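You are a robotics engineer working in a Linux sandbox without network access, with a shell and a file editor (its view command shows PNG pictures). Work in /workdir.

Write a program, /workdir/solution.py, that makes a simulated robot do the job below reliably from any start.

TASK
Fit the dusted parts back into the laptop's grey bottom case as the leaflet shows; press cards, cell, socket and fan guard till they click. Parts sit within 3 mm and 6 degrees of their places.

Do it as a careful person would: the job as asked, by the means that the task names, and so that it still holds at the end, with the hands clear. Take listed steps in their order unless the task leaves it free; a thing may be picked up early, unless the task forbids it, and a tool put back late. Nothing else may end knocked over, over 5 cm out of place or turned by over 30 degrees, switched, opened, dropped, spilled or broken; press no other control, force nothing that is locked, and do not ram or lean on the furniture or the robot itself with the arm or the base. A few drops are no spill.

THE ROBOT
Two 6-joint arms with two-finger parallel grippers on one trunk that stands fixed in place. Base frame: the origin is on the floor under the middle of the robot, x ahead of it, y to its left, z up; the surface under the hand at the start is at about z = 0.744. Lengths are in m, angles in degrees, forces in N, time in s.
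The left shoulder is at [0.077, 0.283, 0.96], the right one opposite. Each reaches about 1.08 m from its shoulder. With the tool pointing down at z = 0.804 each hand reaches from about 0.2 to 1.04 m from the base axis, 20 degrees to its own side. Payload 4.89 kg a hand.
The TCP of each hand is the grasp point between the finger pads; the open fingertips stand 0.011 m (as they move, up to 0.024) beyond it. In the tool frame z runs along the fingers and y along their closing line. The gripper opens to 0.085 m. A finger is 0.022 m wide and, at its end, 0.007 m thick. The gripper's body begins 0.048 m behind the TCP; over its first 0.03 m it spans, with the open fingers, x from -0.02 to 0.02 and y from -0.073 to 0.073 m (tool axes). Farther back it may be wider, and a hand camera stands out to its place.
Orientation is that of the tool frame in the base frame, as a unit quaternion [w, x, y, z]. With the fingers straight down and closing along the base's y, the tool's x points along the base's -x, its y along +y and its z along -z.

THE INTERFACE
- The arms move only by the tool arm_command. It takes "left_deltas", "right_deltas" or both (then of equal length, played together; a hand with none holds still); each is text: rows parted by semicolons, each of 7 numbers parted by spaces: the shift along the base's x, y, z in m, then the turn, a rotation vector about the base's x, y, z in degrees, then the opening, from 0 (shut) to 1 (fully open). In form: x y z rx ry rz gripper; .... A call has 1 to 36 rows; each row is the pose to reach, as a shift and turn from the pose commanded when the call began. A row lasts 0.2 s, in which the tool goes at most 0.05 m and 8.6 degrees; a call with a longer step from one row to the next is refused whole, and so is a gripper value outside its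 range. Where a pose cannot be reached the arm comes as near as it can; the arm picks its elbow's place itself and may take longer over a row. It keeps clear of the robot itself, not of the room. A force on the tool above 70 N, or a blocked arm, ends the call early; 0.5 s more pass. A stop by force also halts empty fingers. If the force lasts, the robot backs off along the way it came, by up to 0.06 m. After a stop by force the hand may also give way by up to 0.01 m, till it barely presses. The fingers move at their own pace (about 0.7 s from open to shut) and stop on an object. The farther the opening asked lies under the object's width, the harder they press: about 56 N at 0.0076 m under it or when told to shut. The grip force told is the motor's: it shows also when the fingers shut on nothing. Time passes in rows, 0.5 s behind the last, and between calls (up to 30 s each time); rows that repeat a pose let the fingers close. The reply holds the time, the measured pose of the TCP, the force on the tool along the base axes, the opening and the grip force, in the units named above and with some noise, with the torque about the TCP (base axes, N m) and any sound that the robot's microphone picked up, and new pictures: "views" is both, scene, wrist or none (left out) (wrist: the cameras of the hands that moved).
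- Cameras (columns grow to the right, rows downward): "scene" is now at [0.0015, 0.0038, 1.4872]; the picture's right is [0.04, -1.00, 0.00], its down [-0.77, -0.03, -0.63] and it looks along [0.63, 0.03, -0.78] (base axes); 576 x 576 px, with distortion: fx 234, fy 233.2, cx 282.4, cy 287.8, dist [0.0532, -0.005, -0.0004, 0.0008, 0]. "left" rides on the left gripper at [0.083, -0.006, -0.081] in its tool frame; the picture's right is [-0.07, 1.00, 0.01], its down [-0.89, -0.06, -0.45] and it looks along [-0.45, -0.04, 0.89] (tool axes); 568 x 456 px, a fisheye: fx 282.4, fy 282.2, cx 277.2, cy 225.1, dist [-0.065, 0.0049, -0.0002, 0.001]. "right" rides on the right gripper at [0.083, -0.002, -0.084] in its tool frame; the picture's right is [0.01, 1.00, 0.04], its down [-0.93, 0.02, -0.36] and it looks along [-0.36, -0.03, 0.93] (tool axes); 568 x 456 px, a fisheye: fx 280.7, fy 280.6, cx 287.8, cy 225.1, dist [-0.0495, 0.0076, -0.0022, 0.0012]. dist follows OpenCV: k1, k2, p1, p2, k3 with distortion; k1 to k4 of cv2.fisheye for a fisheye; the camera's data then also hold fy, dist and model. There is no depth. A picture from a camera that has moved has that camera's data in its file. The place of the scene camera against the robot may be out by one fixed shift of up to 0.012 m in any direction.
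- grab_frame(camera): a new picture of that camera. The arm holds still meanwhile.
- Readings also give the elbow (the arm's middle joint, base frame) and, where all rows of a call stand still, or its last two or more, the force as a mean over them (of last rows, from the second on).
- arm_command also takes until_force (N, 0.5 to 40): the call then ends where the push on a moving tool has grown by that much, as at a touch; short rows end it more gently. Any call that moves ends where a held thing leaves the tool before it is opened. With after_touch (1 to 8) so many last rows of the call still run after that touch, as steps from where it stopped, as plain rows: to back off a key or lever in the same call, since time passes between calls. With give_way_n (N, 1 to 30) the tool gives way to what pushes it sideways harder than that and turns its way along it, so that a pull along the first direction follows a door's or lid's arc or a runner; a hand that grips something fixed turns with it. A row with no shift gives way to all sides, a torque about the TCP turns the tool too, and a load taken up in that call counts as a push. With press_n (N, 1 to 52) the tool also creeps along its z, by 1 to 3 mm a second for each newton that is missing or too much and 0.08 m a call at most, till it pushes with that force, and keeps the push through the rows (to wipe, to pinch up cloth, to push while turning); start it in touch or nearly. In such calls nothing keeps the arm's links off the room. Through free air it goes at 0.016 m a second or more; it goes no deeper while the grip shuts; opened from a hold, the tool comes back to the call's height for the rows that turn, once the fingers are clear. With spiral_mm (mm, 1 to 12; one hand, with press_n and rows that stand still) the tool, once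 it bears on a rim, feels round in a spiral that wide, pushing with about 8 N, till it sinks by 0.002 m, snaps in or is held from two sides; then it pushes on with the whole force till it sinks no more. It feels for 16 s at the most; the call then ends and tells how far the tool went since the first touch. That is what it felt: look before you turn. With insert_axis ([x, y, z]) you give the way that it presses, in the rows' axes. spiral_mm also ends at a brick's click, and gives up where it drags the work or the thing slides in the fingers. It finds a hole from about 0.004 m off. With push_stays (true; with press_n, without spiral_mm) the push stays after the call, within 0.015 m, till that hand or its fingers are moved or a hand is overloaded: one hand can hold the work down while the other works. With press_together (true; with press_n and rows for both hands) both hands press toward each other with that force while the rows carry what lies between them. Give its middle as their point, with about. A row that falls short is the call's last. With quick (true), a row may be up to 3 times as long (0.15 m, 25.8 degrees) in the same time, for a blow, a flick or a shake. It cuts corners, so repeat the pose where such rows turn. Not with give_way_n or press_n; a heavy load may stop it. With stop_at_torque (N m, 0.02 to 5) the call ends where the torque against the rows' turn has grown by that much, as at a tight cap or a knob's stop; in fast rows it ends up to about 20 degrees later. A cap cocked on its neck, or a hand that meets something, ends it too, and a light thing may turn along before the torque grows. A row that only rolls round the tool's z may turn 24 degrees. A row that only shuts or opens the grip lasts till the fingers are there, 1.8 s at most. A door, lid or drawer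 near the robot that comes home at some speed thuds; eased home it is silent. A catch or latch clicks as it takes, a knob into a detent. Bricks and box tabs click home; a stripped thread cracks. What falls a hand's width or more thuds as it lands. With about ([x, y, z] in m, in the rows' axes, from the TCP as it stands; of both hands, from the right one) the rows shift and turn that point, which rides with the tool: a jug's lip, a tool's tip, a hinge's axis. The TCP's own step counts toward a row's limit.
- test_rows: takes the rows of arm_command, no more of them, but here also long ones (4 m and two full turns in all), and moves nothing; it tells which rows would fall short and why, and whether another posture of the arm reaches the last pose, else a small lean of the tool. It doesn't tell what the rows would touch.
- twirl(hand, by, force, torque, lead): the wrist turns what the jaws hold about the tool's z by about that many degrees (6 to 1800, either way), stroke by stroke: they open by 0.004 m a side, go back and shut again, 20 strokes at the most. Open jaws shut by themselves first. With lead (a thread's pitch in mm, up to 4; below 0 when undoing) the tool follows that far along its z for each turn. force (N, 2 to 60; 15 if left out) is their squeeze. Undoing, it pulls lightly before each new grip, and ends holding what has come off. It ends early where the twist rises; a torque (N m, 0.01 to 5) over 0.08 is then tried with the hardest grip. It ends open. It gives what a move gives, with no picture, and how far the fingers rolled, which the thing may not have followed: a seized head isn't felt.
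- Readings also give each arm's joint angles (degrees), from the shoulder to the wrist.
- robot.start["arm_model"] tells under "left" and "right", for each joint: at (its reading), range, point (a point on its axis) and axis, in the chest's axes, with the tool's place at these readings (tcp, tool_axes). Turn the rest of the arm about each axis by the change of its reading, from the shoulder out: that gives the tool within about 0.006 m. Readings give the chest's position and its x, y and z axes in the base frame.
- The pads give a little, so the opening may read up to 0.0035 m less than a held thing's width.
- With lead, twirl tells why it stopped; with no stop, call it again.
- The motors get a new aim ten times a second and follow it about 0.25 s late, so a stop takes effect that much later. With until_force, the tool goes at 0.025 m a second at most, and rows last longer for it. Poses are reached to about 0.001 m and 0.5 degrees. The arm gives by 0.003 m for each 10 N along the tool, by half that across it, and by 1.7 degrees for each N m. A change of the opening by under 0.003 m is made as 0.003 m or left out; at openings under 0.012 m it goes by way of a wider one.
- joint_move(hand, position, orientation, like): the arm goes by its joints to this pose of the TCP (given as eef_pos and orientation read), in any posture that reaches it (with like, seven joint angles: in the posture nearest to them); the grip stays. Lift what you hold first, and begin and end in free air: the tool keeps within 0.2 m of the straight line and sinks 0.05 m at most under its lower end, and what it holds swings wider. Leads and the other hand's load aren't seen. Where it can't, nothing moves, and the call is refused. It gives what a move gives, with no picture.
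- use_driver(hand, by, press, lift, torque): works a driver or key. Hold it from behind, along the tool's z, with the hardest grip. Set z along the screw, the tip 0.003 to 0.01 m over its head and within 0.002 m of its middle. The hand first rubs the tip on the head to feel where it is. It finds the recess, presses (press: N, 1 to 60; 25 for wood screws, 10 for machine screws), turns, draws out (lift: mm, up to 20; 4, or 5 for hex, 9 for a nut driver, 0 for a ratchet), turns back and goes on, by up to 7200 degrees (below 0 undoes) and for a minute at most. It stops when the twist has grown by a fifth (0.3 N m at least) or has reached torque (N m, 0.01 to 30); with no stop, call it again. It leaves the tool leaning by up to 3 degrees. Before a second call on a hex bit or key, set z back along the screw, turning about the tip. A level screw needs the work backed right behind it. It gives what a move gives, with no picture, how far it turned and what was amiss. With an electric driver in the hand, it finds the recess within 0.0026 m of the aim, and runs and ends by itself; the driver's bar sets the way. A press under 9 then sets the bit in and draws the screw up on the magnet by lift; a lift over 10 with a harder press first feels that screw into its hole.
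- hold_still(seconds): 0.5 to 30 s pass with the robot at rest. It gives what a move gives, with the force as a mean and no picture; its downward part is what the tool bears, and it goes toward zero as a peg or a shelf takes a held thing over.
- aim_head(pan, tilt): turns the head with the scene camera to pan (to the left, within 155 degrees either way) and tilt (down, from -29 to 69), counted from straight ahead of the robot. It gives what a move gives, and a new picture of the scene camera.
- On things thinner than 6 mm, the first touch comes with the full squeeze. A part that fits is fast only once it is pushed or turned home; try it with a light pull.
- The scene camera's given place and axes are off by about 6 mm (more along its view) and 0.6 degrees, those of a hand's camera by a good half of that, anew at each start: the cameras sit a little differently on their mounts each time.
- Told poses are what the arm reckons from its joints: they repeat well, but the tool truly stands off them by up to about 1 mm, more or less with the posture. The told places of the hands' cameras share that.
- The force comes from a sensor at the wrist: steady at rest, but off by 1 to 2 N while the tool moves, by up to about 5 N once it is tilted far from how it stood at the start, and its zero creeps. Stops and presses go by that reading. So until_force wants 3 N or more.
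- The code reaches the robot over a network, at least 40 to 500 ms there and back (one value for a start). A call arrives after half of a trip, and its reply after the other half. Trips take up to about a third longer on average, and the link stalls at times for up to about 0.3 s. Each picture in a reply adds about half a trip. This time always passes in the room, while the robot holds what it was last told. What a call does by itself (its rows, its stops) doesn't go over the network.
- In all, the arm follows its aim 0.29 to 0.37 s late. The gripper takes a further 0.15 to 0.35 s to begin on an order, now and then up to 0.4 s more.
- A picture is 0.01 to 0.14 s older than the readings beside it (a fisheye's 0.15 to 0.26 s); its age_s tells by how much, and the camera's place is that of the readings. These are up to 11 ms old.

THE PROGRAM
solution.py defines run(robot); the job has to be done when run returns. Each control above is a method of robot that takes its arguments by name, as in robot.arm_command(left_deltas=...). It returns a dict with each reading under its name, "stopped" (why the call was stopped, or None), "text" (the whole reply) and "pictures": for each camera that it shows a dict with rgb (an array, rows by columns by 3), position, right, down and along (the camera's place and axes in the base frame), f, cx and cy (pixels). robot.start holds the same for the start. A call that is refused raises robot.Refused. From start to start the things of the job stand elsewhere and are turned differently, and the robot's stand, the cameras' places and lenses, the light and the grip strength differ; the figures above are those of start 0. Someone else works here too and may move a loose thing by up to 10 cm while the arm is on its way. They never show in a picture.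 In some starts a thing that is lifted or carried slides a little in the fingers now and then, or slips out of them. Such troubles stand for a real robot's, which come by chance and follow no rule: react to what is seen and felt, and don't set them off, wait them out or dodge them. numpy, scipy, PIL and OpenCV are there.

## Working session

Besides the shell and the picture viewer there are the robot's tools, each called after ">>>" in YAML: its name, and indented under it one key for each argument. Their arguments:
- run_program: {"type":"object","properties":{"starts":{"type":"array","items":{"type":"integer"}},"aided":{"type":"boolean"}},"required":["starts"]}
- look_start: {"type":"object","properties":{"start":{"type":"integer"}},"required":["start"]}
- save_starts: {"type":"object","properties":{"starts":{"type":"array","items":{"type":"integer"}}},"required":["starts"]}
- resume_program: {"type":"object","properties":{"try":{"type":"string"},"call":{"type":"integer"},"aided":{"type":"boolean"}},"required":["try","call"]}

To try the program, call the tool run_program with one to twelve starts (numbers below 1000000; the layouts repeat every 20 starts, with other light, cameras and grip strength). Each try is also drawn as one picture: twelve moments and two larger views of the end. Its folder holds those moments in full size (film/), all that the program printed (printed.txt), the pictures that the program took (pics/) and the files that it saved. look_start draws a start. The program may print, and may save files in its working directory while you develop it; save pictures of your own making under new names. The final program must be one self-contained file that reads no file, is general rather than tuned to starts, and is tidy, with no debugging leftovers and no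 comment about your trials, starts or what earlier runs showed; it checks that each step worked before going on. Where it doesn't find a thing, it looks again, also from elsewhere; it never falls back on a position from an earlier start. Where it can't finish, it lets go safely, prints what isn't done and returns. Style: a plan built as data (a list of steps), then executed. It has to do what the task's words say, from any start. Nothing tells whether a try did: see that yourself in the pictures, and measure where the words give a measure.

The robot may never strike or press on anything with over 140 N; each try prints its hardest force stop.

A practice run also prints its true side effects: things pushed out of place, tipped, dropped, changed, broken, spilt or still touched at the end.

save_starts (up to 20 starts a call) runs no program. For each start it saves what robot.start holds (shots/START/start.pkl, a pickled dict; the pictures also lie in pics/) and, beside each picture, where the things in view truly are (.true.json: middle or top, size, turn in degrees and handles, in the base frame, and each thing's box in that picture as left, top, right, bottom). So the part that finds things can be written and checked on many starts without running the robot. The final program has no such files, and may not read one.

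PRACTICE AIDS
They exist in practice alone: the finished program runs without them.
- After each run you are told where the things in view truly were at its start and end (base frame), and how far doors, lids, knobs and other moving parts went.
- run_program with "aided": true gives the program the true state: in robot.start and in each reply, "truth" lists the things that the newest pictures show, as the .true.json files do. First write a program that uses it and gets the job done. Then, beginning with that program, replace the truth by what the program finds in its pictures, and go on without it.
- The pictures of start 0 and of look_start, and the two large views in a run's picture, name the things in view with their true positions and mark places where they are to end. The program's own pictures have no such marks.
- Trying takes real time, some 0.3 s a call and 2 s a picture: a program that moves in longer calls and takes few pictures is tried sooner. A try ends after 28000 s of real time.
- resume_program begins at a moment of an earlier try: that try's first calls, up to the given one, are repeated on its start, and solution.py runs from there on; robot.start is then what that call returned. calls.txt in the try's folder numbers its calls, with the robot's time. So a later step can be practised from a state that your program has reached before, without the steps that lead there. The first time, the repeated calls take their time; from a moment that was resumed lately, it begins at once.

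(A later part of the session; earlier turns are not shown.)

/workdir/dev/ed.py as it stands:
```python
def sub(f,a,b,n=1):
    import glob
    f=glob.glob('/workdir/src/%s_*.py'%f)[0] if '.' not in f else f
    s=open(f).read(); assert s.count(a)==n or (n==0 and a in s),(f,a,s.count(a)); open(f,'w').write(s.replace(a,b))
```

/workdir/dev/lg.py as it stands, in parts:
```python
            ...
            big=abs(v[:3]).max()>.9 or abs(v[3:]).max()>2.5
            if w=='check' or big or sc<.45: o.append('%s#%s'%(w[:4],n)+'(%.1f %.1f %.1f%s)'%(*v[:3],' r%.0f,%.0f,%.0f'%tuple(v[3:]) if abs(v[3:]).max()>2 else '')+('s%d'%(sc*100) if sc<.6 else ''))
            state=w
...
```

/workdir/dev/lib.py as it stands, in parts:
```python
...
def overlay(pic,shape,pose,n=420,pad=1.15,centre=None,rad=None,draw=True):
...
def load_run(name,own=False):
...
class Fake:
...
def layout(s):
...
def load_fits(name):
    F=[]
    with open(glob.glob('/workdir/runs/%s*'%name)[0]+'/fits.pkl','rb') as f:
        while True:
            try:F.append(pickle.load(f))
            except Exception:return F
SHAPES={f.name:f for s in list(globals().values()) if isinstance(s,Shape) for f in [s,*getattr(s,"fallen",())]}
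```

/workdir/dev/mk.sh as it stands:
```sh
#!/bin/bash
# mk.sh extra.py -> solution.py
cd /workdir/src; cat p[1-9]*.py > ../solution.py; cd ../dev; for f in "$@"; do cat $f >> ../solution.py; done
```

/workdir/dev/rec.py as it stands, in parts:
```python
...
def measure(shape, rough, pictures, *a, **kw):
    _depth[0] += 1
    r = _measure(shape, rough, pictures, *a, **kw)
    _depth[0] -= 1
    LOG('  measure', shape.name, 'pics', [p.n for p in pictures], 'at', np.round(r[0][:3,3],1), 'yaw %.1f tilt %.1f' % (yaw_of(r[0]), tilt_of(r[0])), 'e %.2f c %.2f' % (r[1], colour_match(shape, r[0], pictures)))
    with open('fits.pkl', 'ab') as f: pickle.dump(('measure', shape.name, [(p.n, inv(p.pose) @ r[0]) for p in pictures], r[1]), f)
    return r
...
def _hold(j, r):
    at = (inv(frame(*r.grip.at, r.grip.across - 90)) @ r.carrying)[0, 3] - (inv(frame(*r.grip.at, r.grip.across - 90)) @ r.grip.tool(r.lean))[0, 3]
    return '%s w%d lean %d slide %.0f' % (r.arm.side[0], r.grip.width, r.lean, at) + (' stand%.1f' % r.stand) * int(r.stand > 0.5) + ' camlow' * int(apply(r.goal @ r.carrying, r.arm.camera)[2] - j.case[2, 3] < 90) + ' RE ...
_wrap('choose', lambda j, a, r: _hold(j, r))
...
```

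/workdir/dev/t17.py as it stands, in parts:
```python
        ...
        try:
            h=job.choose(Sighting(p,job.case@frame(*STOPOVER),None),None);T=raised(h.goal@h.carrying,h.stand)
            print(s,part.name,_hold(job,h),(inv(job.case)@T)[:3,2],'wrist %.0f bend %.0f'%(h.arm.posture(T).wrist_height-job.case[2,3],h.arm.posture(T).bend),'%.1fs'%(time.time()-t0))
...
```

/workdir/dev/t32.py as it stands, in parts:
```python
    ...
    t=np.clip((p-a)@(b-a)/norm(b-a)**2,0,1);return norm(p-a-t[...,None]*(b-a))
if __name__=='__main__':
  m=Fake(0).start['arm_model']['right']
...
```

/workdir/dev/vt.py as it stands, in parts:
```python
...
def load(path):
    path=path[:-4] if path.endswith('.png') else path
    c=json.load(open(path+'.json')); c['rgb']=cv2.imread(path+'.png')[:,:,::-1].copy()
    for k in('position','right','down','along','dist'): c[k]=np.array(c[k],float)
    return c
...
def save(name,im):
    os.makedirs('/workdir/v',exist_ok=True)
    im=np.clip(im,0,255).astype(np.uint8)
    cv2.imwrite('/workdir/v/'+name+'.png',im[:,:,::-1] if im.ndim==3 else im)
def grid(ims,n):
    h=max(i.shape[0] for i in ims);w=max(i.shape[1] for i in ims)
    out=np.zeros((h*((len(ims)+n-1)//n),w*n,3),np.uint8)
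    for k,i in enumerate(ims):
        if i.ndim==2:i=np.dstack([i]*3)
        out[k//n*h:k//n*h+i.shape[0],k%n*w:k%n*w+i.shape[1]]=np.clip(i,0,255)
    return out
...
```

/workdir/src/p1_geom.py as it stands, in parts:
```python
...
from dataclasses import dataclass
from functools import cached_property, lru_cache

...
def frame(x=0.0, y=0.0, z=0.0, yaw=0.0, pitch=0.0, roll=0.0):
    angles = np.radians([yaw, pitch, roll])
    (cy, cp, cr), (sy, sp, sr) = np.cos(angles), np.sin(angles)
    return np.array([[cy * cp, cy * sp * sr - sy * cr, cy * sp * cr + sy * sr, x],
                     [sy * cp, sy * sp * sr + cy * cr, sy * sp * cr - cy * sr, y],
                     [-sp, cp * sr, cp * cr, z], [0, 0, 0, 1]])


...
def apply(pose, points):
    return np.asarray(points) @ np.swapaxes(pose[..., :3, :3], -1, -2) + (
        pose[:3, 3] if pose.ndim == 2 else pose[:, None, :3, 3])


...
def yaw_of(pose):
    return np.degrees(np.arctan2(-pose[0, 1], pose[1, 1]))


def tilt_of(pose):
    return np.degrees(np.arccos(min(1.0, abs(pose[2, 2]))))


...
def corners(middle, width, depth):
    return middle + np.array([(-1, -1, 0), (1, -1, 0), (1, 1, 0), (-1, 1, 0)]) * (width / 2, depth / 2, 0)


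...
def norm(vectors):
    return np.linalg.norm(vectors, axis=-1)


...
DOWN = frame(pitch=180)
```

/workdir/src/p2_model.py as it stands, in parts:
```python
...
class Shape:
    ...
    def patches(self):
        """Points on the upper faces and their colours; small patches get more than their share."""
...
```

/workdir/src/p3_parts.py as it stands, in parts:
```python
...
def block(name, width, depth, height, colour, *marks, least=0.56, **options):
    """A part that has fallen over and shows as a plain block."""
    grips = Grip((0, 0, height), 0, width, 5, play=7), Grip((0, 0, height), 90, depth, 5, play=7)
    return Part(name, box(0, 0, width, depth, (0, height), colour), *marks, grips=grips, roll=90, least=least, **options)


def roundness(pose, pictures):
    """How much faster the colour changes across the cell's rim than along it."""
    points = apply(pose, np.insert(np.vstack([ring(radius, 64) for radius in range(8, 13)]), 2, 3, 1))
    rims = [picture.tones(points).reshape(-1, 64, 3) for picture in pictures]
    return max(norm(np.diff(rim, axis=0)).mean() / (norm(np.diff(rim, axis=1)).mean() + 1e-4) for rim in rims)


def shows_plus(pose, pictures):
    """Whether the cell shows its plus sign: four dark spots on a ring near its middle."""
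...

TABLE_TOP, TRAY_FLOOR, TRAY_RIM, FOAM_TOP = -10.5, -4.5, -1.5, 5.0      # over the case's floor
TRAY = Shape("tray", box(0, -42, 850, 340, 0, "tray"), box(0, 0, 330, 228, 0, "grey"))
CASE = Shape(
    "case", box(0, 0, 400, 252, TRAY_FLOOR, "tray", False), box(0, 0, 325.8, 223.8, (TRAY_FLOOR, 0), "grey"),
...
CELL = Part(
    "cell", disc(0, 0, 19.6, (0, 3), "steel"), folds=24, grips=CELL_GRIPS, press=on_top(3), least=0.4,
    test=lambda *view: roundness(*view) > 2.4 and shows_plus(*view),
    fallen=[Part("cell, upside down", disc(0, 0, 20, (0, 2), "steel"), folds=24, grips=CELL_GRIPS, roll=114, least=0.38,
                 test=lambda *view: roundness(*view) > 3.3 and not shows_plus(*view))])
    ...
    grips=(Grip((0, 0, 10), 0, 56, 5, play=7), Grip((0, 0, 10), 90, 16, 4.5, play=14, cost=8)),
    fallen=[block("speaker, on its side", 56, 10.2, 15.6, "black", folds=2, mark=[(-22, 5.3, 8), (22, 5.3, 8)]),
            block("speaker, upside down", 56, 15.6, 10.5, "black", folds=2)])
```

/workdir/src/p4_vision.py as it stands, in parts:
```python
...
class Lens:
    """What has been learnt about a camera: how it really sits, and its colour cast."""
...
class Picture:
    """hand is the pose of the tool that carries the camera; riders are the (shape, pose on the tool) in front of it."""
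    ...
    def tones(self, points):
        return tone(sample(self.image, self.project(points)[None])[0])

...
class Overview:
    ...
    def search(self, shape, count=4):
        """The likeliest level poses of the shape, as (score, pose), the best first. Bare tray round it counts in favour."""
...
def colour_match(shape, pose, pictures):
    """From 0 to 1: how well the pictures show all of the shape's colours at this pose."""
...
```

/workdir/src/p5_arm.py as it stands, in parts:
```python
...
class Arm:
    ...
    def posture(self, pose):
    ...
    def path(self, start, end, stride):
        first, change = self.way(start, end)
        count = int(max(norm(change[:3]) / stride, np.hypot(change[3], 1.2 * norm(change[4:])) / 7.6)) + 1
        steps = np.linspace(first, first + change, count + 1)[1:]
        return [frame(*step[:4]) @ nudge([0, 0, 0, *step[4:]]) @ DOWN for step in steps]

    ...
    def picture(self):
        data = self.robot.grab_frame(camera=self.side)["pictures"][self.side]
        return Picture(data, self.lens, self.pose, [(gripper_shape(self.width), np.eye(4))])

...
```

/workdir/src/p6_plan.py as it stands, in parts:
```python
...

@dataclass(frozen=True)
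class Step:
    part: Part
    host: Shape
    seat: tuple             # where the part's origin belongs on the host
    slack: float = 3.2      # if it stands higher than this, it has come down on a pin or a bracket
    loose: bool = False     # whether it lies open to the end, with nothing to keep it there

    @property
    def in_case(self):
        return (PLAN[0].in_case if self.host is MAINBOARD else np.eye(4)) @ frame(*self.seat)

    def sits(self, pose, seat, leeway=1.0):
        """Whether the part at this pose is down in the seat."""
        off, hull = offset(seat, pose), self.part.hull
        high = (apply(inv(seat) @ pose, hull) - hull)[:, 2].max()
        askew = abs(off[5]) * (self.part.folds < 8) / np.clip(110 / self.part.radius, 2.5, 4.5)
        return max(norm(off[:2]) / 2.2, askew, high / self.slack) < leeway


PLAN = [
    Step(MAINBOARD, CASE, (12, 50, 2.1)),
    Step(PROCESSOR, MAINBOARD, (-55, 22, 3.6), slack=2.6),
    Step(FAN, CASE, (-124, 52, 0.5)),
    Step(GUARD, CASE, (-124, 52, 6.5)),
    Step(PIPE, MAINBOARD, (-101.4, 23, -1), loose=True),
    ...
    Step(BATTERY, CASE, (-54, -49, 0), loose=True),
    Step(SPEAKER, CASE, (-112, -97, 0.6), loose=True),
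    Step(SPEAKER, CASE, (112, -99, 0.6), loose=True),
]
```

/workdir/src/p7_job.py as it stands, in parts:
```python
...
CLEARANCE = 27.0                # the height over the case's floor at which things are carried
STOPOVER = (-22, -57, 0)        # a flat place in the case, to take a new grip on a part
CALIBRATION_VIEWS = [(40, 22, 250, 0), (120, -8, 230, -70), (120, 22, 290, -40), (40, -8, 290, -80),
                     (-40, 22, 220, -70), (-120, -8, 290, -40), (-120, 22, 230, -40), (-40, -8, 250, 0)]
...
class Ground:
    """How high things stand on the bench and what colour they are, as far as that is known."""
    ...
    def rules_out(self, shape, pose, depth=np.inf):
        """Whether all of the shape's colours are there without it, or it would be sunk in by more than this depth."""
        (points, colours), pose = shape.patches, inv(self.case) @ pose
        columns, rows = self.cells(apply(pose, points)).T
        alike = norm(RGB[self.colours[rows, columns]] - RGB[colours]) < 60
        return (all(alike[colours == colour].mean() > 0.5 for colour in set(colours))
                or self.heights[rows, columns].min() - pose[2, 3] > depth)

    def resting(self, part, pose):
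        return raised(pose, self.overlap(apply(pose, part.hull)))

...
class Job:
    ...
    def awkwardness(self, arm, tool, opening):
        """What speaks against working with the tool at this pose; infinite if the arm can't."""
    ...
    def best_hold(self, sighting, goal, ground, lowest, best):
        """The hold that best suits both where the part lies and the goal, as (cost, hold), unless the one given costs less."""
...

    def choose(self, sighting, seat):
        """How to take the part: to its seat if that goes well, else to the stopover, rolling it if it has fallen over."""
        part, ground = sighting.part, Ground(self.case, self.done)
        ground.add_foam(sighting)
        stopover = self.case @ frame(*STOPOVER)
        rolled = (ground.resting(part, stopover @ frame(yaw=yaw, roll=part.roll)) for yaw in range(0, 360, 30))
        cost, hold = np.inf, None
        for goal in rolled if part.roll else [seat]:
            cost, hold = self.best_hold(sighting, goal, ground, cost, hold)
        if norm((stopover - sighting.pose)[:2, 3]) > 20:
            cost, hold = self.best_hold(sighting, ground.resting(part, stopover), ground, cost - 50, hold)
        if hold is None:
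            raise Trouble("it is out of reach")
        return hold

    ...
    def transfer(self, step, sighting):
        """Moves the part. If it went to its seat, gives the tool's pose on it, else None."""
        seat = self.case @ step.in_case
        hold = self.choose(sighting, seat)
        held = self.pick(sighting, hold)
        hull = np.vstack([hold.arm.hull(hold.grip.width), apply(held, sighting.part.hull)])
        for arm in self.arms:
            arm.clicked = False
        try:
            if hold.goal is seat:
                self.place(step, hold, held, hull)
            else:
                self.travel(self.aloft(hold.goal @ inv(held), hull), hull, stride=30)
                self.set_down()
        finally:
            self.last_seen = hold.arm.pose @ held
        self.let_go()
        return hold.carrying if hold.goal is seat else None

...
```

```bash
cd /workdir/dev; python - <<'E'
from lib import *
for s in range(20):
    c,_=layout(s);print(s,apply(c,STOPOVER),round(yaw_of(c)),end=' | ')
s=5
job=Job(Fake(s));job.case,things=layout(s)
print()
for arm in job.arms:
  for lean in (50,58,66,72):
    o=[]
    for yaw in range(0,360,15):
        for flip in (0,180):
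            T=job.case@frame(*STOPOVER,yaw)@frame(z=8,pitch=lean)@DOWN@frame(z=-20,yaw=flip)
            if job.awkwardness(arm,T,20)<1e9: o.append('%d(%d)'%(yaw,arm.posture(T).bend))
    print(arm.side,lean,*o)
E
```

```text
0 [753.17  79.38 754.5 ] -87 | 1 [693.8 -36.4 751.5] -92 | 2 [790.83  49.74 743.5 ] -90 | 3 [ 764.41 -178.35  750.5 ] -93 | 4 [727.78  41.79 758.5 ] -88 | 5 [823.12 -37.86 753.5 ] -86 | 6 [800.34  -9.63 745.5 ] -83 | 7 [792.74  -5.63 758.5 ] -92 | 8 [733.48 -77.88 742.5 ] -94 | 9 [715.69  58.49 752.5 ] -89 | 10 [727.76 -61.13 745.5 ] -89 | 11 [639.52 -43.83 758.5 ] -88 | 12 [720.84  94.02 745.5 ] -84 | 13 [ 644.8  -112.19  748.5 ] -89 | 14 [742.29  89.92 743.5 ] -89 | 15 [751.48  76.38 750.5 ] -84 | 16 [751.05  18.9  741.5 ] -83 | 17 [758.14   9.47 756.5 ] -91 | 18 [757.5  -83.12 757.5 ] -93 | 19 [747.52 -58.12 757.5 ] -97 | 
left 50 150(-47) 165(-49) 180(-48) 195(-41) 210(-31) 225(-18) 255(10) 270(24) 285(36) 300(45) 315(49)
left 58 150(-53) 165(-57) 180(-56)
left 66 165(-65)
left 72
right 50 0(-49) 15(-47) 30(-42) 195(48) 210(49) 225(46) 240(38) 255(27) 270(13) 300(-16) 315(-29) 330(-40) 345(-47)
right 58 0(-57) 15(-54) 345(-55)
right 66 0(-65) 15(-60)
right 72 15(-64)
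```

```bash
cd /workdir/dev; python - <<'E'
from ed import sub
sub('p7',"for yaw in range(0, 360, 30))","for yaw in range(0, 360, 15))")
sub('p7',"""            cost, hold = self.best_hold(sighting, ground.resting(part, stopover), ground, cost - 50, hold)
""","""            goal = ground.resting(part, stopover @ frame(yaw=180 if part.roll else 0))
            cost, hold = self.best_hold(sighting, goal, ground, cost - 50, hold)
""")
E
sed -i "s/job.case@frame(\*STOPOVER),None/job.case@frame(*STOPOVER,180),None/" t17.py
for s in 5 7; do python t17.py $s > /tmp/t17_$s.txt & done; wait; cat /tmp/t17_[57].txt; cat t15.py
```

```text
5 memory card r w68 lean 36 slide -8 stand9.5 RELAY [-0.92 -0.25 -0.31] wrist 173 bend -65 10.7s
5 cell l w20 lean 40 slide 0 stand8.3 RELAY [ 0.9  -0.24 -0.37] wrist 134 bend -67 21.1s
5 wireless card l w30 lean 40 slide -7 RELAY [ 0.9  -0.24 -0.37] wrist 136 bend -67 10.0s
5 socket l w18 lean 24 slide -7 RELAY [ 0.88 -0.24 -0.41] wrist 142 bend -65 2.5s
5 speaker l w56 lean 24 slide -7 RELAY [ 0.88 -0.24 -0.41] wrist 138 bend -65 2.8s
7 memory card r w68 lean 36 slide -8 stand9.5 RELAY [-0.92 -0.25 -0.31] wrist 151 bend -69 10.7s
7 cell r w20 lean 40 slide 0 stand11.7 RELAY [-0.9  -0.24 -0.37] wrist 152 bend -66 23.6s
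7 wireless card l w30 lean 36 slide -7 stand5.7 RELAY [ 0.92 -0.25 -0.31] wrist 160 bend -67 11.0s
7 socket l w18 lean 24 slide -7 RELAY [ 0.88 -0.24 -0.41] wrist 166 bend -62 2.7s
7 speaker l w56 lean 24 slide -7 RELAY [ 0.88 -0.24 -0.41] wrist 163 bend -63 3.1s
from lib import *
exec('def _hold'+open('rec.py').read().split('def _hold')[1].split('_wrap(')[0])
Ground.add_foam=lambda s,x:None
for s in map(int,sys.argv[1:]) if sys.argv[1:] else range(20):
    job=Job(Fake(s));job.case,things=layout(s);o=[];t0=time.time()
    for step in PLAN:
        k=next((k for k,t in enumerate(things) if t[0] is step.part),None)
        if k is not None:
            pose=things.pop(k)[1]
            if step.part is GUARD: pose=raised(pose,-0)
            try: h=job.choose(Sighting(step.part,pose,None),job.case@step.in_case);job.arm=h.arm;h.arm.pose=h.goal@h.carrying;d=_hold(job,h).replace(' lean 0','').replace(' slide 0','').replace(' slide -0','').replace('lean ','L').replace('slide ','S').replace(' ','')
            except Trouble as t: d='NONE'
            o.append(step.part.name[:3]+':'+d)
        job.done.append(step)
    print(s,'%.0fs'%(time.time()-t0),' '.join(o))
```

```bash
cd /workdir/dev; python lg.py 034_start63 cell; python lg.py 034_start76 cell; grep -n "measure cell.*\[12[0-9]," ../runs/034_start63/log.txt | head -8;  grep -n "measure cell.*\[150," ../runs/034_start76/log.txt | head; cat z.py; cat show.py; python z.py 034_start63 822 -164 758 50 122 123 && cp ../v/a.png ../v/b.png;  python z.py 034_start76 681 105 745 50 150 151; python -c "
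import cv2,numpy as np
cv2.imwrite('/workdir/v/a.png',np.hstack([cv2.imread('/workdir/v/b.png'),cv2.imread('/workdir/v/a.png')]))"
```

```text
== 034_start63 13 fitted 2359 s
cell : see#118 82/34 @[-203 -173 3] tilt 4 r w20 stand4.7 pick#120(0.0 -0.5 1.0) **DROPPED** see#122 68/67 ..15 more.. see#171 49/48 t=1051 FAILED
== 034_start76 15 fitted 1629 s
cell : see#146 71/35 @[-205 -174 2] tilt 10 l w20 lean -24 stand3.1 **DROPPED** see#150 61/32 ..15 more.. see#199 42/40 t=1043 FAILED
292:  measure cell pics [122, 123] at [ 855.9 -187.4  760.2] yaw -176.6 tilt 14.7 e 0.39 c 0.78
293:  measure cell pics [122, 123] at [ 849.9 -196.9  754.6] yaw 120.6 tilt 10.0 e 0.44 c 0.70
294:  measure cell pics [122, 123] at [ 826.8 -165.6  760.7] yaw 126.1 tilt 0.0 e 0.37 c 0.77
295:  measure cell, upside down pics [122, 123] at [ 856.1 -187.2  761.1] yaw 145.2 tilt 16.4 e 0.41 c 0.74
296:  measure cell, upside down pics [122, 123] at [ 850.1 -197.   755.6] yaw 67.5 tilt 7.4 e 0.44 c 0.67
297:  measure cell, upside down pics [122, 123] at [ 826.5 -165.2  760.1] yaw 8.6 tilt 8.1 e 0.41 c 0.60
298:  measure cell pics [122, 123] at [ 855.3 -186.4  754.1] yaw 168.5 tilt 46.5 e 0.43 c 0.92
299:  measure cell pics [122, 123] at [ 850.1 -198.4  756.7] yaw 121.2 tilt 26.5 e 0.45 c 0.71
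344:  measure cell pics [150, 151] at [631.8  62.2 748.5] yaw -153.4 tilt 0.0 e 0.30 c 0.70
345:  measure cell pics [150, 151] at [635.   36.2 748.4] yaw -88.1 tilt 0.0 e 0.21 c 0.91
346:  measure cell pics [150, 151] at [751.2  43.7 740.8] yaw 16.3 tilt 0.0 e 0.25 c 0.99
347:  measure cell, upside down pics [150, 151] at [631.9  61.9 746.6] yaw -152.8 tilt 0.0 e 0.31 c 0.70
348:  measure cell, upside down pics [150, 151] at [635.1  35.6 746.8] yaw -179.4 tilt 0.0 e 0.21 c 0.91
349:  measure cell, upside down pics [150, 151] at [636.3  25.7 747.1] yaw 179.3 tilt 0.0 e 0.33 c 0.96
350:  measure cell pics [150, 151] at [631.8  62.2 748.9] yaw -139.9 tilt 0.0 e 0.31 c 0.70
351:  measure cell pics [150, 151] at [634.8  37.1 750.7] yaw -95.9 tilt 0.0 e 0.20 c 0.91
352:  measure cell pics [150, 151] at [758.7  41.6 734.1] yaw 10.2 tilt 46.7 e 0.62 c 0.99
353:  measure cell, upside down pics [150, 151] at [631.9  61.9 746.6] yaw -152.1 tilt 0.0 e 0.31 c 0.70
from lib import *
# z.py RUN x y z size n n ... : zoom on a place
P=load_run(sys.argv[1]);x,y,z,r=map(float,sys.argv[2:6])
save('a',grid([overlay(P[int(n)],CELL,frame(x,y,z),int(os.environ.get('N',300)),1,rad=r,draw=False) for n in sys.argv[6:]],int(os.environ.get('C',4))))
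from lib import *
# show.py RUN who:part[:k] ...
d=glob.glob('/workdir/runs/%s*'%sys.argv[1])[0];P=load_run(sys.argv[1]);F=[]
with open(d+'/fits.pkl','rb') as f:
    while True:
        try:F.append(pickle.load(f))
        except Exception:break
shapes=SHAPES
ims=[];N=int(os.environ.get('N',380));pad=float(os.environ.get('PAD',1.6))
for a in sys.argv[2:]:
    n,*w=a.split(':');n=int(n);p=P[n]
    c=[(f[3],f[1],T) for f in F for k,T in f[2] if k==n and (not w or w[0] in f[0] or w[0] in f[1])]
    if w and w[0]=='raw' or not c: ims.append(cv2.resize(gam(p.rgb),(N,N*456//568)));continue
    _,name,T=max(c,key=lambda e:e[0]-shapes[e[1]].radius/100)
    im=overlay(p,shapes[name],p.pose@T,N,pad if shapes[name].radius<80 else 1.05,draw=len(w)<2);cv2.putText(im,a,(4,14),0,.5,(255,255,0));ims.append(im)
save('a',grid(ims,int(os.environ.get('C',4))))
```

View /workdir/v/a.png

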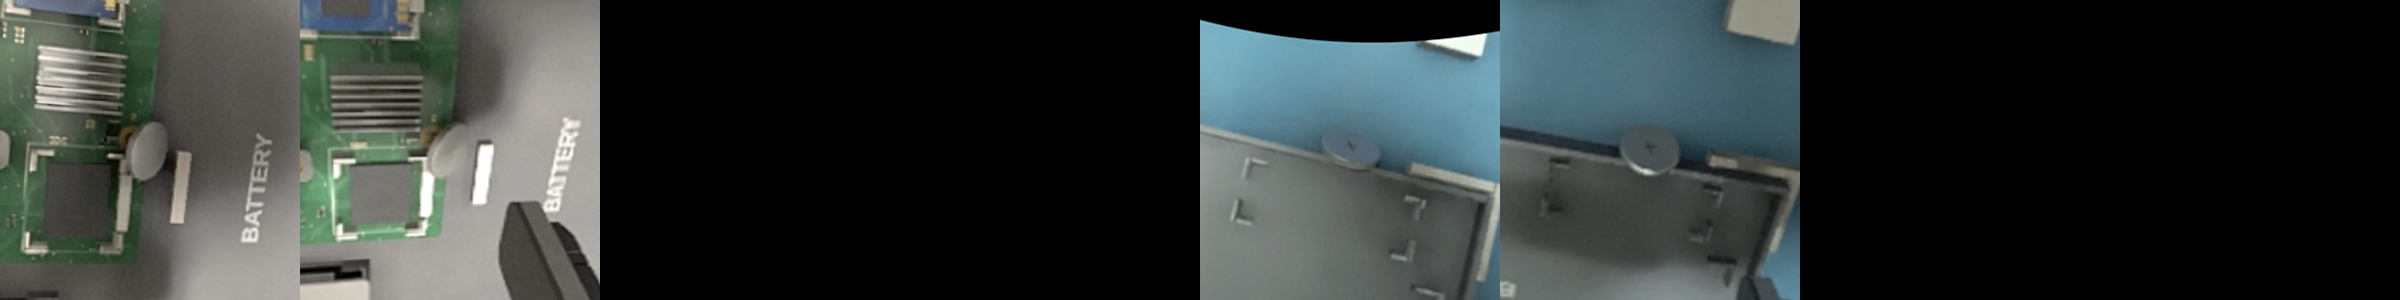

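```bash
cd /workdir/dev; cat > t33.py <<'E'
from lib import *
for run,n,true in (('034_start63',122,(822,-164,758)),('034_start76',150,(681,105,745))):
    P=load_run(run);pics=P[n:n+2]
    st=pickle.load(open(f'/workdir/runs/{run}/state_6.pkl','rb'));case=st['case'];g=Ground(case,PLAN[:7])
    for face in (CELL,*CELL.fallen):
        pose,e,_=measure(face,frame(*true),pics,True)
        print(run,face.name,pose[:3,3],'tilt %.0f e %.2f c %.2f round %.1f'%(tilt_of(pose),e,colour_match(face,pose,pics),roundness(pose,pics)),shows_plus(pose,pics),g.rules_out(face,pose,3.5))
    for f in load_fits(run):
        if f[0]=='measure' and f[2][0][0]==n and f[3]>.6:
            pose=pics[0].pose@f[2][0][1];print('   ',f[1],pose[:3,3],'%.0f %.2f'%(tilt_of(pose),f[3]),'%.1f'%roundness(pose,pics))
E
python t33.py
```

```text
034_start63 cell [ 824.   -163.98  758.22] tilt 41 e 0.69 c 0.96 round 3.2 False False
034_start63 cell, upside down [ 823.32 -163.81  758.73] tilt 42 e 0.71 c 0.96 round 2.7 False False
    cell [ 823.96 -163.94  758.07] 41 0.69 3.1
    cell, upside down [ 823.31 -163.8   758.65] 41 0.70 2.7
034_start76 cell [682.9  105.39 744.11] tilt 50 e 0.45 c 0.71 round 2.8 True False
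034_start76 cell, upside down [682.2  105.24 744.58] tilt 51 e 0.46 c 0.71 round 3.0 True False
    cell [758.68  41.55 734.08] 47 0.62 1.9
```

```bash
cd /workdir/dev; python - <<'E'
from lib import *
for s in range(20):
    c,T=layout(s);print(s,[(p.name,t) for p,_,t in T if t>15],end=' | ')
E
echo; python lg.py 034_start78 speaker; grep -n "measure speaker" ../runs/034_start78/log.txt | awk '{print}' | sed -n 1,400p | python -c "
import sys,re
for l in sys.stdin:
    e,c=map(float,re.search(r' e (\S+) c (\S+)',l).groups())
    if e*c**.5>.6: print(l.strip()[:140])" | head -50
```

```text
0 [] | 1 [] | 2 [] | 3 [] | 4 [] | 5 [] | 6 [] | 7 [] | 8 [] | 9 [] | 10 [] | 11 [] | 12 [] | 13 [] | 14 [] | 15 [] | 16 [] | 17 [] | 18 [] | 19 [] | 
== 034_start78 15 fitted 2271 s
speaker : see#241 81/74 @[ 395 -128 -4] r w56 **DROPPED** see#245 81/69 @[186 -83 -4] r w56 slide -4 v0.2 chec#251(0.1 0.0 0.7) t=1768
speaker : see#253 73/34 @[ 333 -113 -5] r w56 pick#255(-0.6 -0.1 1.0) **DROPPED** see#257 73/72 @speaker, upside down at [101 -4 3] tilt 28 r w56 lean 20 slide -7 RELAY pick#259(-0.2 0.7 1.2) **the fingers missed it** see#261 80/79 @speaker, upside down at [105 -5 3] tilt 25 r w56 lean 36 slide -7 RELAY b43.3 see#265 76/60 @speaker, on its side at [-79 -97 -0] tilt 51 r w56 lean -12 slide 7 RELAY pick#269(-0.8 1.2 -1.0 r0,-1,-5)s39 **it has been moved** see#271 83/79 ..2 more.. see#278 72/68 @speaker, upside down at [-117 -80 4] tilt 16 r w56 lean 20 slide -7 RELAY pick#280(2.0 -0.3 0.1)s42 **it has been moved** see#282 65/65 see#285 73/62 @speaker, upside down at [-116 90 2] tilt 9 r w15 slide -7 RELAY pick#287(-2.0 0.2 -0.7) b7.0 **the fingers missed it** see#289 58/57 see#292 79/44 @speaker, on its side at [ 45 -99 1] tilt 54 r w56 lean -8 slide 7 RELAY pick#296(0.3 -0.4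 0.0)s42 **it has been moved** see#298 47/47 ..2 more.. see#305 88/73 @speaker, on its side at [152 -69 -5] tilt 62 r w56 lean 52 slide -7 RELAY pick#309(0.4 -2.4 -0.4 r-0,-0,5)s49 b2.6 **the fingers missed it** see#311 67/66 @speaker, upside down at [152 -58 1] tilt 46 r w56 lean 28 slide -7 RELAY pick#313(0.4 0.3 -1.1)s56 **the fingers missed it** see#315 66/66 @speaker, upside down at [152 -43 1] tilt 46 r w56 lean 28 slide -7 RELAY pick#317(0.7 -0.4 -1.5)s56 **the fingers missed it** t=2271 FAILED
709:  measure speaker pics [241, 242] at [ 673.7 -494.9  753.7] yaw 174.1 tilt 0.0 e 0.84 c 0.94
710:  measure speaker pics [241, 242] at [ 690.2 -433.5  753.7] yaw 81.5 tilt 0.0 e 0.77 c 0.93
723:  measure speaker pics [245, 246] at [ 723.4 -286.3  753.6] yaw -167.7 tilt 0.0 e 0.84 c 0.94
726:  measure speaker, on its side pics [245, 246] at [ 760.1 -259.3  749.3] yaw -1.3 tilt 7.9 e 0.70 c 0.89
727:  measure speaker, on its side pics [245, 246] at [ 781.8 -256.5  747.3] yaw -2.0 tilt 20.9 e 0.65 c 0.87
728:  measure speaker, on its side pics [245, 246] at [ 746.6 -259.   749.2] yaw -1.4 tilt 7.7 e 0.72 c 0.92
749:  measure speaker pics [253, 254] at [ 690.5 -432.9  752.4] yaw 81.8 tilt 0.0 e 0.76 c 0.94
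766:  measure speaker, on its side pics [257, 258] at [ 762.9 -260.9  739.2] yaw 175.5 tilt 18.4 e 0.83 c 0.79
767:  measure speaker, on its side pics [257, 258] at [ 740.6 -252.9  752.4] yaw -179.1 tilt 23.1 e 0.73 c 0.85
769:  measure speaker, upside down pics [257, 258] at [ 804.1 -203.3  760.8] yaw -91.0 tilt 27.9 e 0.68 c 0.91
775:  measure speaker, on its side pics [257, 258] at [ 763.1 -261.3  738.5] yaw 176.8 tilt 18.0 e 0.82 c 0.79
776:  measure speaker, on its side pics [257, 258] at [ 740.7 -252.9  752.3] yaw 175.3 tilt 23.1 e 0.73 c 0.85
778:  measure speaker, upside down pics [257, 258] at [ 804.2 -203.3  760.8] yaw -91.0 tilt 27.9 e 0.68 c 0.91
793:  measure speaker, on its side pics [261, 262] at [ 753.  -254.9  748.9] yaw 179.9 tilt 22.9 e 0.82 c 0.95
794:  measure speaker, on its side pics [261, 262] at [ 734.1 -254.   749.8] yaw 174.3 tilt 23.2 e 0.72 c 0.95
795:  measure speaker, on its side pics [261, 262] at [ 768.7 -255.1  749.4] yaw -178.8 tilt 22.5 e 0.80 c 0.94
796:  measure speaker, upside down pics [261, 262] at [ 803.2 -207.4  761. ] yaw -91.0 tilt 25.0 e 0.83 c 0.94
814:  measure speaker, on its side pics [265, 266] at [710.6 -66.3 753.2] yaw -91.6 tilt 21.5 e 0.63 c 0.93
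820:  measure speaker, on its side pics [265, 266] at [715.2 -20.8 757.2] yaw -86.1 tilt 50.6 e 0.81 c 0.89
830:  measure speaker, on its side pics [271, 272] at [763.7  51.8 750.3] yaw 177.5 tilt 27.7 e 0.83 c 0.89
833:  measure speaker, upside down pics [271, 272] at [777.4  50.2 764.9] yaw 179.5 tilt 15.0 e 0.67 c 0.88
838:  measure speaker, on its side pics [271, 272] at [763.9  53.9 744.9] yaw 169.7 tilt 42.0 e 0.87 c 0.93
840:  measure speaker, upside down pics [271, 272] at [745.3  52.9 755.6] yaw -19.5 tilt 41.8 e 0.65 c 0.87
841:  measure speaker, upside down pics [271, 272] at [781.2  59.7 742.1] yaw -173.9 tilt 49.5 e 0.82 c 0.93
882:  measure speaker, on its side pics [278, 279] at [725.6  14.4 741.5] yaw 88.7 tilt 11.4 e 0.72 c 0.90
885:  measure speaker, upside down pics [278, 279] at [733.4  16.1 762. ] yaw -91.3 tilt 15.7 e 0.68 c 0.83
891:  measure speaker, on its side pics [278, 279] at [725.4   7.6 741.5] yaw 88.5 tilt 11.9 e 0.76 c 0.91
894:  measure speaker, upside down pics [278, 279] at [733.5  16.1 761.9] yaw -91.3 tilt 15.6 e 0.68 c 0.83
906:  measure speaker, on its side pics [282, 283] at [710.5  13.3 747.5] yaw -91.3 tilt 18.9 e 0.73 c 0.81
914:  measure speaker, on its side pics [282, 283] at [710.7  12.4 752.8] yaw -91.4 tilt 26.1 e 0.77 c 0.72
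915:  measure speaker, on its side pics [282, 283] at [710.4  -0.8 747.5] yaw -91.3 tilt 19.7 e 0.66 c 0.83
918:  measure speaker, upside down pics [282, 283] at [784.8  52.6 749.3] yaw 179.0 tilt 44.2 e 0.66 c 0.91
924:  measure speaker, on its side pics [285, 286] at [894.2  18.3 750.1] yaw 88.2 tilt 18.7 e 0.75 c 0.96
926:  measure speaker, upside down pics [285, 286] at [902.7  11.2 759.3] yaw 89.4 tilt 8.7 e 0.75 c 0.64
932:  measure speaker, on its side pics [285, 286] at [898.7  30.8 741.8] yaw -79.4 tilt 29.5 e 0.64 c 0.95
975:  measure speaker, on its side pics [292, 293] at [ 710.8 -144.9  758.8] yaw -89.6 tilt 53.7 e 0.82 c 0.94
1011:  measure speaker, on its side pics [303, 304] at [ 694.  -239.7  740.7] yaw -89.6 tilt 14.2 e 0.70 c 0.85
1022:  measure speaker, on its side pics [303, 304] at [ 709.  -212.9  754.1] yaw -77.5 tilt 47.6 e 0.88 c 0.90
1023:  measure speaker, upside down pics [303, 304] at [ 704.6 -238.7  759.8] yaw -84.0 tilt 46.8 e 0.72 c 0.80
1025:  measure speaker, upside down pics [303, 304] at [ 700.  -212.4  745.5] yaw -95.6 tilt 52.7 e 0.82 c 0.91
1029:  measure speaker, on its side pics [305, 306] at [ 760.2 -254.4  749.8] yaw -0.5 tilt 23.1 e 0.78 c 0.88
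1030:  measure speaker, on its side pics [305, 306] at [ 739.9 -253.6  750.3] yaw 178.3 tilt 23.7 e 0.70 c 0.83
1038:  measure speaker, on its side pics [305, 306] at [ 759.2 -258.5  747.7] yaw -0.4 tilt 35.8 e 0.91 c 0.62
1039:  measure speaker, on its side pics [305, 306] at [ 738.5 -252.5  752.1] yaw -178.6 tilt 61.6 e 0.92 c 0.93
1052:  measure speaker, on its side pics [311, 312] at [ 763.9 -259.   749.7] yaw 178.6 tilt 6.2 e 0.67 c 0.93
1053:  measure speaker, on its side pics [311, 312] at [ 746.9 -258.4  749.7] yaw -1.5 tilt 7.0 e 0.66 c 0.91
1061:  measure speaker, on its side pics [311, 312] at [ 758.4 -258.8  749.8] yaw 178.6 tilt 6.4 e 0.68 c 0.91
1064:  measure speaker, upside down pics [311, 312] at [ 762.9 -253.2  758.6] yaw -0.9 tilt 45.8 e 0.68 c 0.96
1066:  measure speaker, upside down pics [311, 312] at [ 749.1 -252.9  758.5] yaw -1.7 tilt 46.0 e 0.69 c 0.95
1079:  measure speaker, on its side pics [315, 316] at [ 758.2 -258.9  749.7] yaw -1.3 tilt 6.3 e 0.71 c 0.87
```

```bash
cd /workdir/dev; cat > t34.py <<'E'
from lib import *
out=[]
for d in sorted(glob.glob('/workdir/runs/0[23]*')):
    if not os.path.exists(d+'/log.txt') or 'FIND speaker,' not in open(d+'/log.txt').read(): continue
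    run=d.split('/')[-1];F=[f for f in load_fits(run) if f[0]=='measure' and f[1].startswith('speaker,') and f[3]>.58]
    P=load_run(run);last=[]
    for f in F:
        pics=[P[n] for n,_ in f[2]];pose=pics[0].pose@f[2][0][1];face=SHAPES[f[1]]
        sc=f[3]*colour_match(face,pose,pics)**.5
        if sc-tilt_of(pose)/500<.56 or any(n==pics[0].n and nm==f[1] and norm((pose-q)[:3,3])<3 for n,nm,q in last): continue
        last.append((pics[0].n,f[1],pose))
        st=pickle.load(open(sorted(glob.glob(d+'/state_1[345].pkl'))[0],'rb'))
        if 'g' not in dir() or g.run!=run: g=Ground(st['case'],PLAN[:14]);g.run=run
        if g.rules_out(face,pose,3.5): continue
        out.append((run,f[1],pose,pics,sc,st['case']))
    print(run,len(out),flush=True)
for o in out:
    for p in o[3]: p.__dict__.pop('image',None);p.riders=[]
pickle.dump([(r,n,T,[dict(p.__dict__,lens=p.lens.__dict__) for p in P],s,c) for r,n,T,P,s,c in out],open('spk.pkl','wb'))
E
python t34.py
```

```text
025_start2 4
025_start7 6
034_start63 38
034_start77 39
034_start78 50
```

```bash
cd /workdir/dev; cat > t35.py <<'E'
from lib import *
def mk(d):
    p=Picture.__new__(Picture);p.__dict__.update(d);p.lens=Lens();p.lens.__dict__.update(d['lens']);return p
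D=[(r,SHAPES[n],T,[mk(p) for p in P],s,c) for r,n,T,P,s,c in pickle.load(open('spk.pkl','rb'))]
def ends(face,pose,pics):
    "contrast over both ends, the least"
    w=face.high[0];best=[]
    for side in (-1,1):
        v=[]
        for p in pics:
            ins,out=(np.median(p.tones(apply(pose,[(side*(w+d+e),y,face.height) for y in(-3,0,3) for e in (-.7,.7)]))[:,0]) for d in (-3,3))
            v.append(out-ins)
        best.append(max(v))
    return min(best)
def middle(face,pose,pics):
    return min(np.median(p.tones(apply(pose,face.patches[0]))[:,0]) for p in pics),max(np.percentile(p.tones(apply(pose,face.patches[0]))[:,0],85) for p in pics)
if __name__=='__main__':
  ims=[]
  for k,(r,f,T,P,s,c) in enumerate(D):
    im=overlay(P[0],f,T,190,1.7);cv2.putText(im,'%d s%d t%d e%.1f'%(k,s*100,tilt_of(T),ends(f,T,P)),(2,14),0,.5,(255,255,0),1);cv2.putText(im,'%.1f %.1f'%middle(f,T,P),(2,184),0,.5,(255,255,0),1);ims.append(im)
  save('a',grid(ims,10))
E
python t35.py
```

```text
(no output)
```

View /workdir/v/a.png

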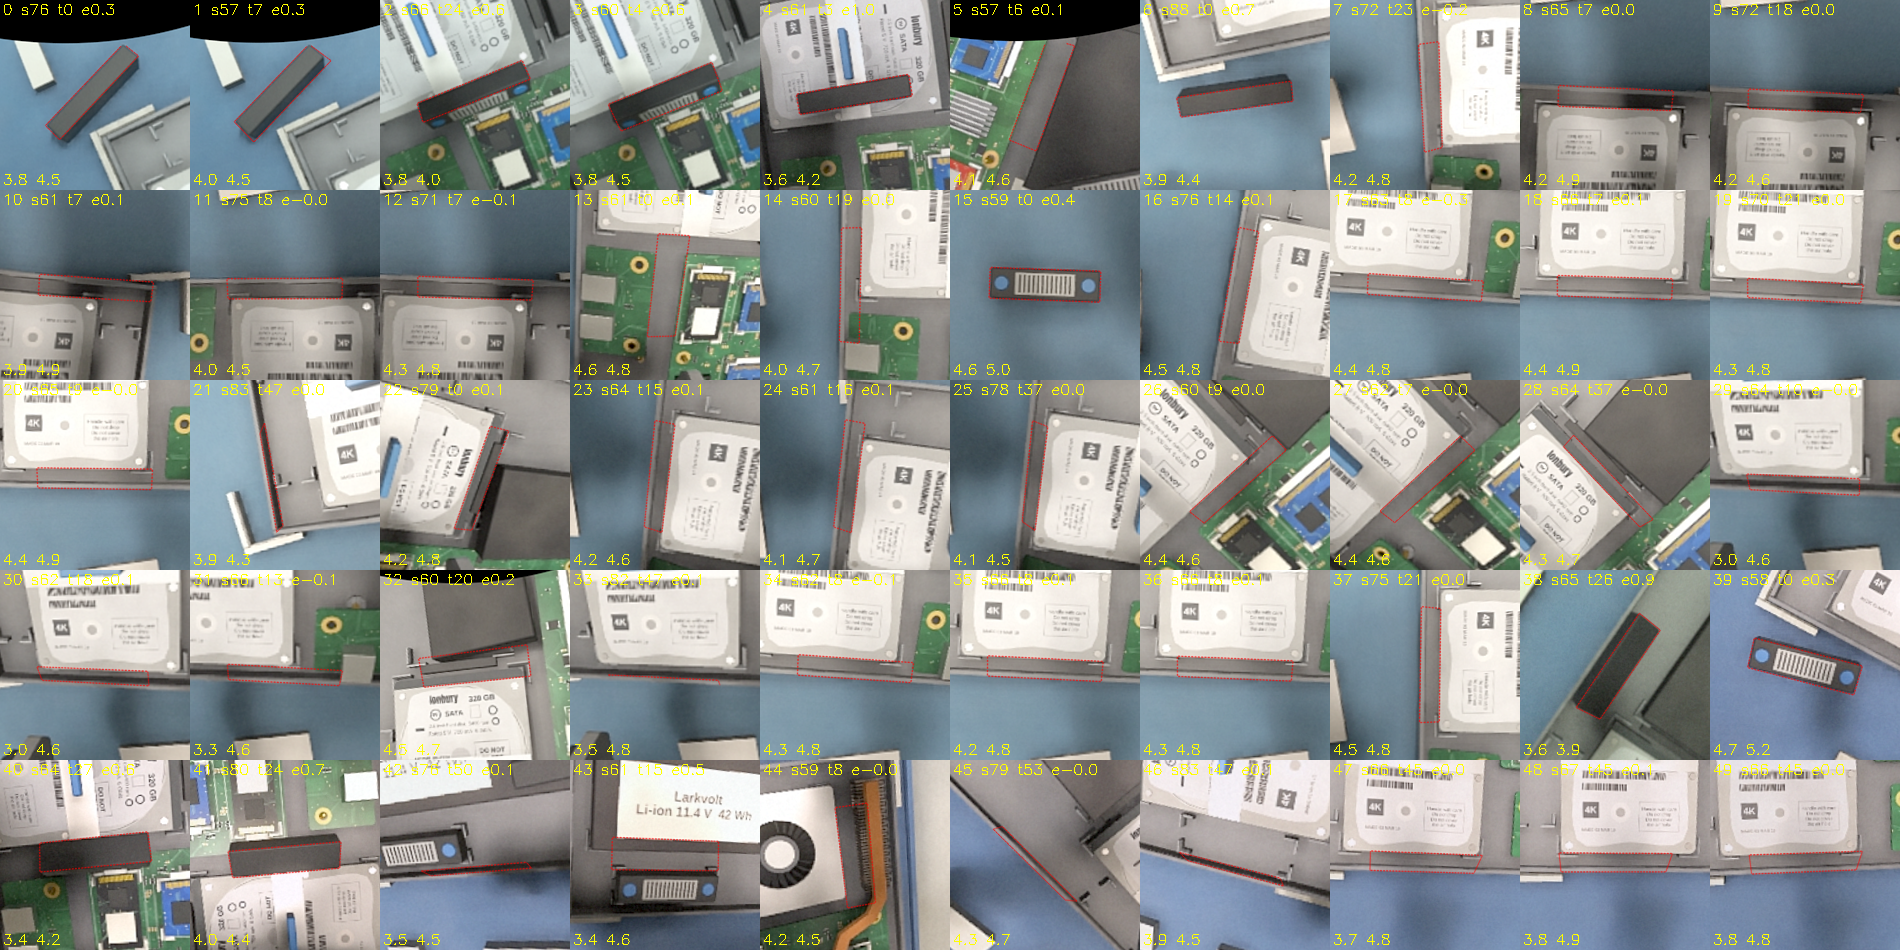

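```bash
cd /workdir/dev; python - <<'E'
from ed import sub
sub('p1','from functools import cached_property, lru_cache','from functools import cached_property, lru_cache, partial')
sub('p3','''

TABLE_TOP, TRAY_FLOOR''','''

def shows_ends(length, height, pose, pictures):
    """Whether a dark bar stands out at both ends, which a gap or a shadow doesn't."""
    def contrast(picture, end):
        inner, outer = (apply(pose, corners((end * (length / 2 + out), 0, height), 1.4, 5)) for out in (-3, 3))
        return np.median(picture.tones(outer)[:, 0]) - np.median(picture.tones(inner)[:, 0])

    return all(max(contrast(picture, end) for picture in pictures) > 0.23 for end in (-1, 1))


TABLE_TOP, TRAY_FLOOR''')
sub('p3','''mark=[(-22, 5.3, 8), (22, 5.3, 8)]),
            block("speaker, upside down", 56, 15.6, 10.5, "black", folds=2)])''','''mark=[(-22, 5.3, 8), (22, 5.3, 8)],
                  test=partial(shows_ends, 56, 15.6)),
            block("speaker, upside down", 56, 15.6, 10.5, "black", folds=2, test=partial(shows_ends, 56, 10.5))])''')
sub('p6','''    loose: bool = False     # whether it lies open to the end, with nothing to keep it there
''','''    loose: bool = False     # whether it lies open to the end, with nothing to keep it there
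    stopover: tuple = BATTERY_BAY
''')
sub('p6','''@dataclass(frozen=True)
class Step:''','''BATTERY_BAY, BATTERY_LABEL = (-22, -57), (-102, -51)    # flat places in the case, to take a new grip on a part


@dataclass(frozen=True)
class Step:''')
sub('p6','(-112, -97, 0.6), loose=True)','(-112, -97, 0.6), loose=True, stopover=BATTERY_LABEL)')
sub('p6','(112, -99, 0.6), loose=True)','(112, -99, 0.6), loose=True, stopover=BATTERY_LABEL)')
sub('p7','STOPOVER = (-22, -57, 0)        # a flat place in the case, to take a new grip on a part\n','')
sub('p7','def choose(self, sighting, seat):','def choose(self, sighting, seat, stopover):')
sub('p7','        stopover = self.case @ frame(*STOPOVER)\n','')
sub('p7','hold = self.choose(sighting, seat)','hold = self.choose(sighting, seat, self.case @ frame(*step.stopover))')
sub('rec.py',"int(norm((apply(j.case, STOPOVER) - r.goal[:3, 3])[:2]) < 5)","int(min(norm((j.case @ frame(*s) - r.goal)[:2, 3]) for s in (BATTERY_BAY, BATTERY_LABEL)) < 5)")
sub('t17.py',"job.case@frame(*STOPOVER,180),None),None)","job.case@frame(*BATTERY_BAY,0,180),None),None,job.case@frame(*BATTERY_BAY))")
sub('t15.py',"job.case@step.in_case)","job.case@step.in_case,job.case@frame(*step.stopover))")
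E
cat >> t35.py <<'E'
  print([k for k,(r,f,T,P,s,c) in enumerate(D) if f.test(T,P)])
E
python t35.py; cat dry.py
```

```text
[0, 1, 2, 3, 4, 6, 9, 15, 38, 39, 40, 41, 43]
# dry run of solution.py on a kinematic dummy (pictures are the start's) to catch crashes
import sys,os,pickle,runpy,numpy as np
from scipy.spatial.transform import Rotation as R
os.makedirs('/tmp/dry',exist_ok=True);os.chdir('/tmp/dry');os.system('rm -f /tmp/dry/*')
class Dummy:
    class Refused(Exception):pass
    def __init__(s,k): s.start=pickle.load(open(f'/workdir/shots/{k}/start.pkl','rb'));s.now=dict(s.start,stopped=None);s.n=0
    def grab_frame(s,camera): return s.start
    def arm_command(s,**kw):
        s.n+=1
        if s.n>int(sys.argv[2]): print('ok so far');sys.exit()
        for side in('left','right'):
            if side+'_deltas' in kw:
                r=np.array(kw[side+'_deltas'].split(';')[-1].split(),float);n=s.now=dict(s.now)
                n[side+'_eef_pos']=np.array(n[side+'_eef_pos'])+r[:3];n[side+'_gripper_width']=r[6]*.085
                n[side+'_orientation']=np.roll((R.from_rotvec(r[3:6],degrees=True)*R.from_quat(np.roll(n[side+'_orientation'],-1))).as_quat(),1)
        return s.now
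runpy.run_path('/workdir/solution.py')['run'](Dummy(sys.argv[1]))
```

```bash
cd /workdir/dev; ./mk.sh rec.py; timeout 300 python dry.py 0 20; cat sc.py
```

```text
ok so far
import glob,re,collections,sys,numpy as np
# sc.py FROMRUN : per part, lowest accepted scores and highest others (elsewhere than the accepted one)
T=collections.defaultdict(list);F=collections.defaultdict(list)
for f in sorted(glob.glob('/workdir/runs/*/log.txt')):
    run=f.split('/')[-2]
    if int(run[:3])<int(sys.argv[1]): continue
    G=collections.defaultdict(list);last=None;ok=set()
    for l in open(f):
        m=re.match(r'  measure (.*) pics \[(\d+),.* at \[(.*?)\].* e (\S+) c (\S+)',l)
        if m: last=m.group(2);G[last].append((round(float(m.group(4))*float(m.group(5))**.5,2),m.group(1),np.array(m.group(3).split(),float)))
        if 'CHOOSE' in l or l.startswith(' FIND '): ok.add(last)
    for n,g in G.items():
        g.sort(key=lambda a:-a[0]);tag=run[1:3]+'_'+run[9:]+'#'+n
        if n in ok: T[g[0][1]].append((g[0][0],tag))
        for a in g:
            if n not in ok or np.linalg.norm(a[2]-g[0][2])>25: F[a[1]].append((a[0],tag))
for k in T:
    print(k,'| true',' '.join('%d:%s'%(100*a,b) for a,b in sorted(T[k])[:3]),'| other',' '.join('%d:%s'%(100*a,b) for a,b in sorted(F[k])[::-1][:4]))
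```

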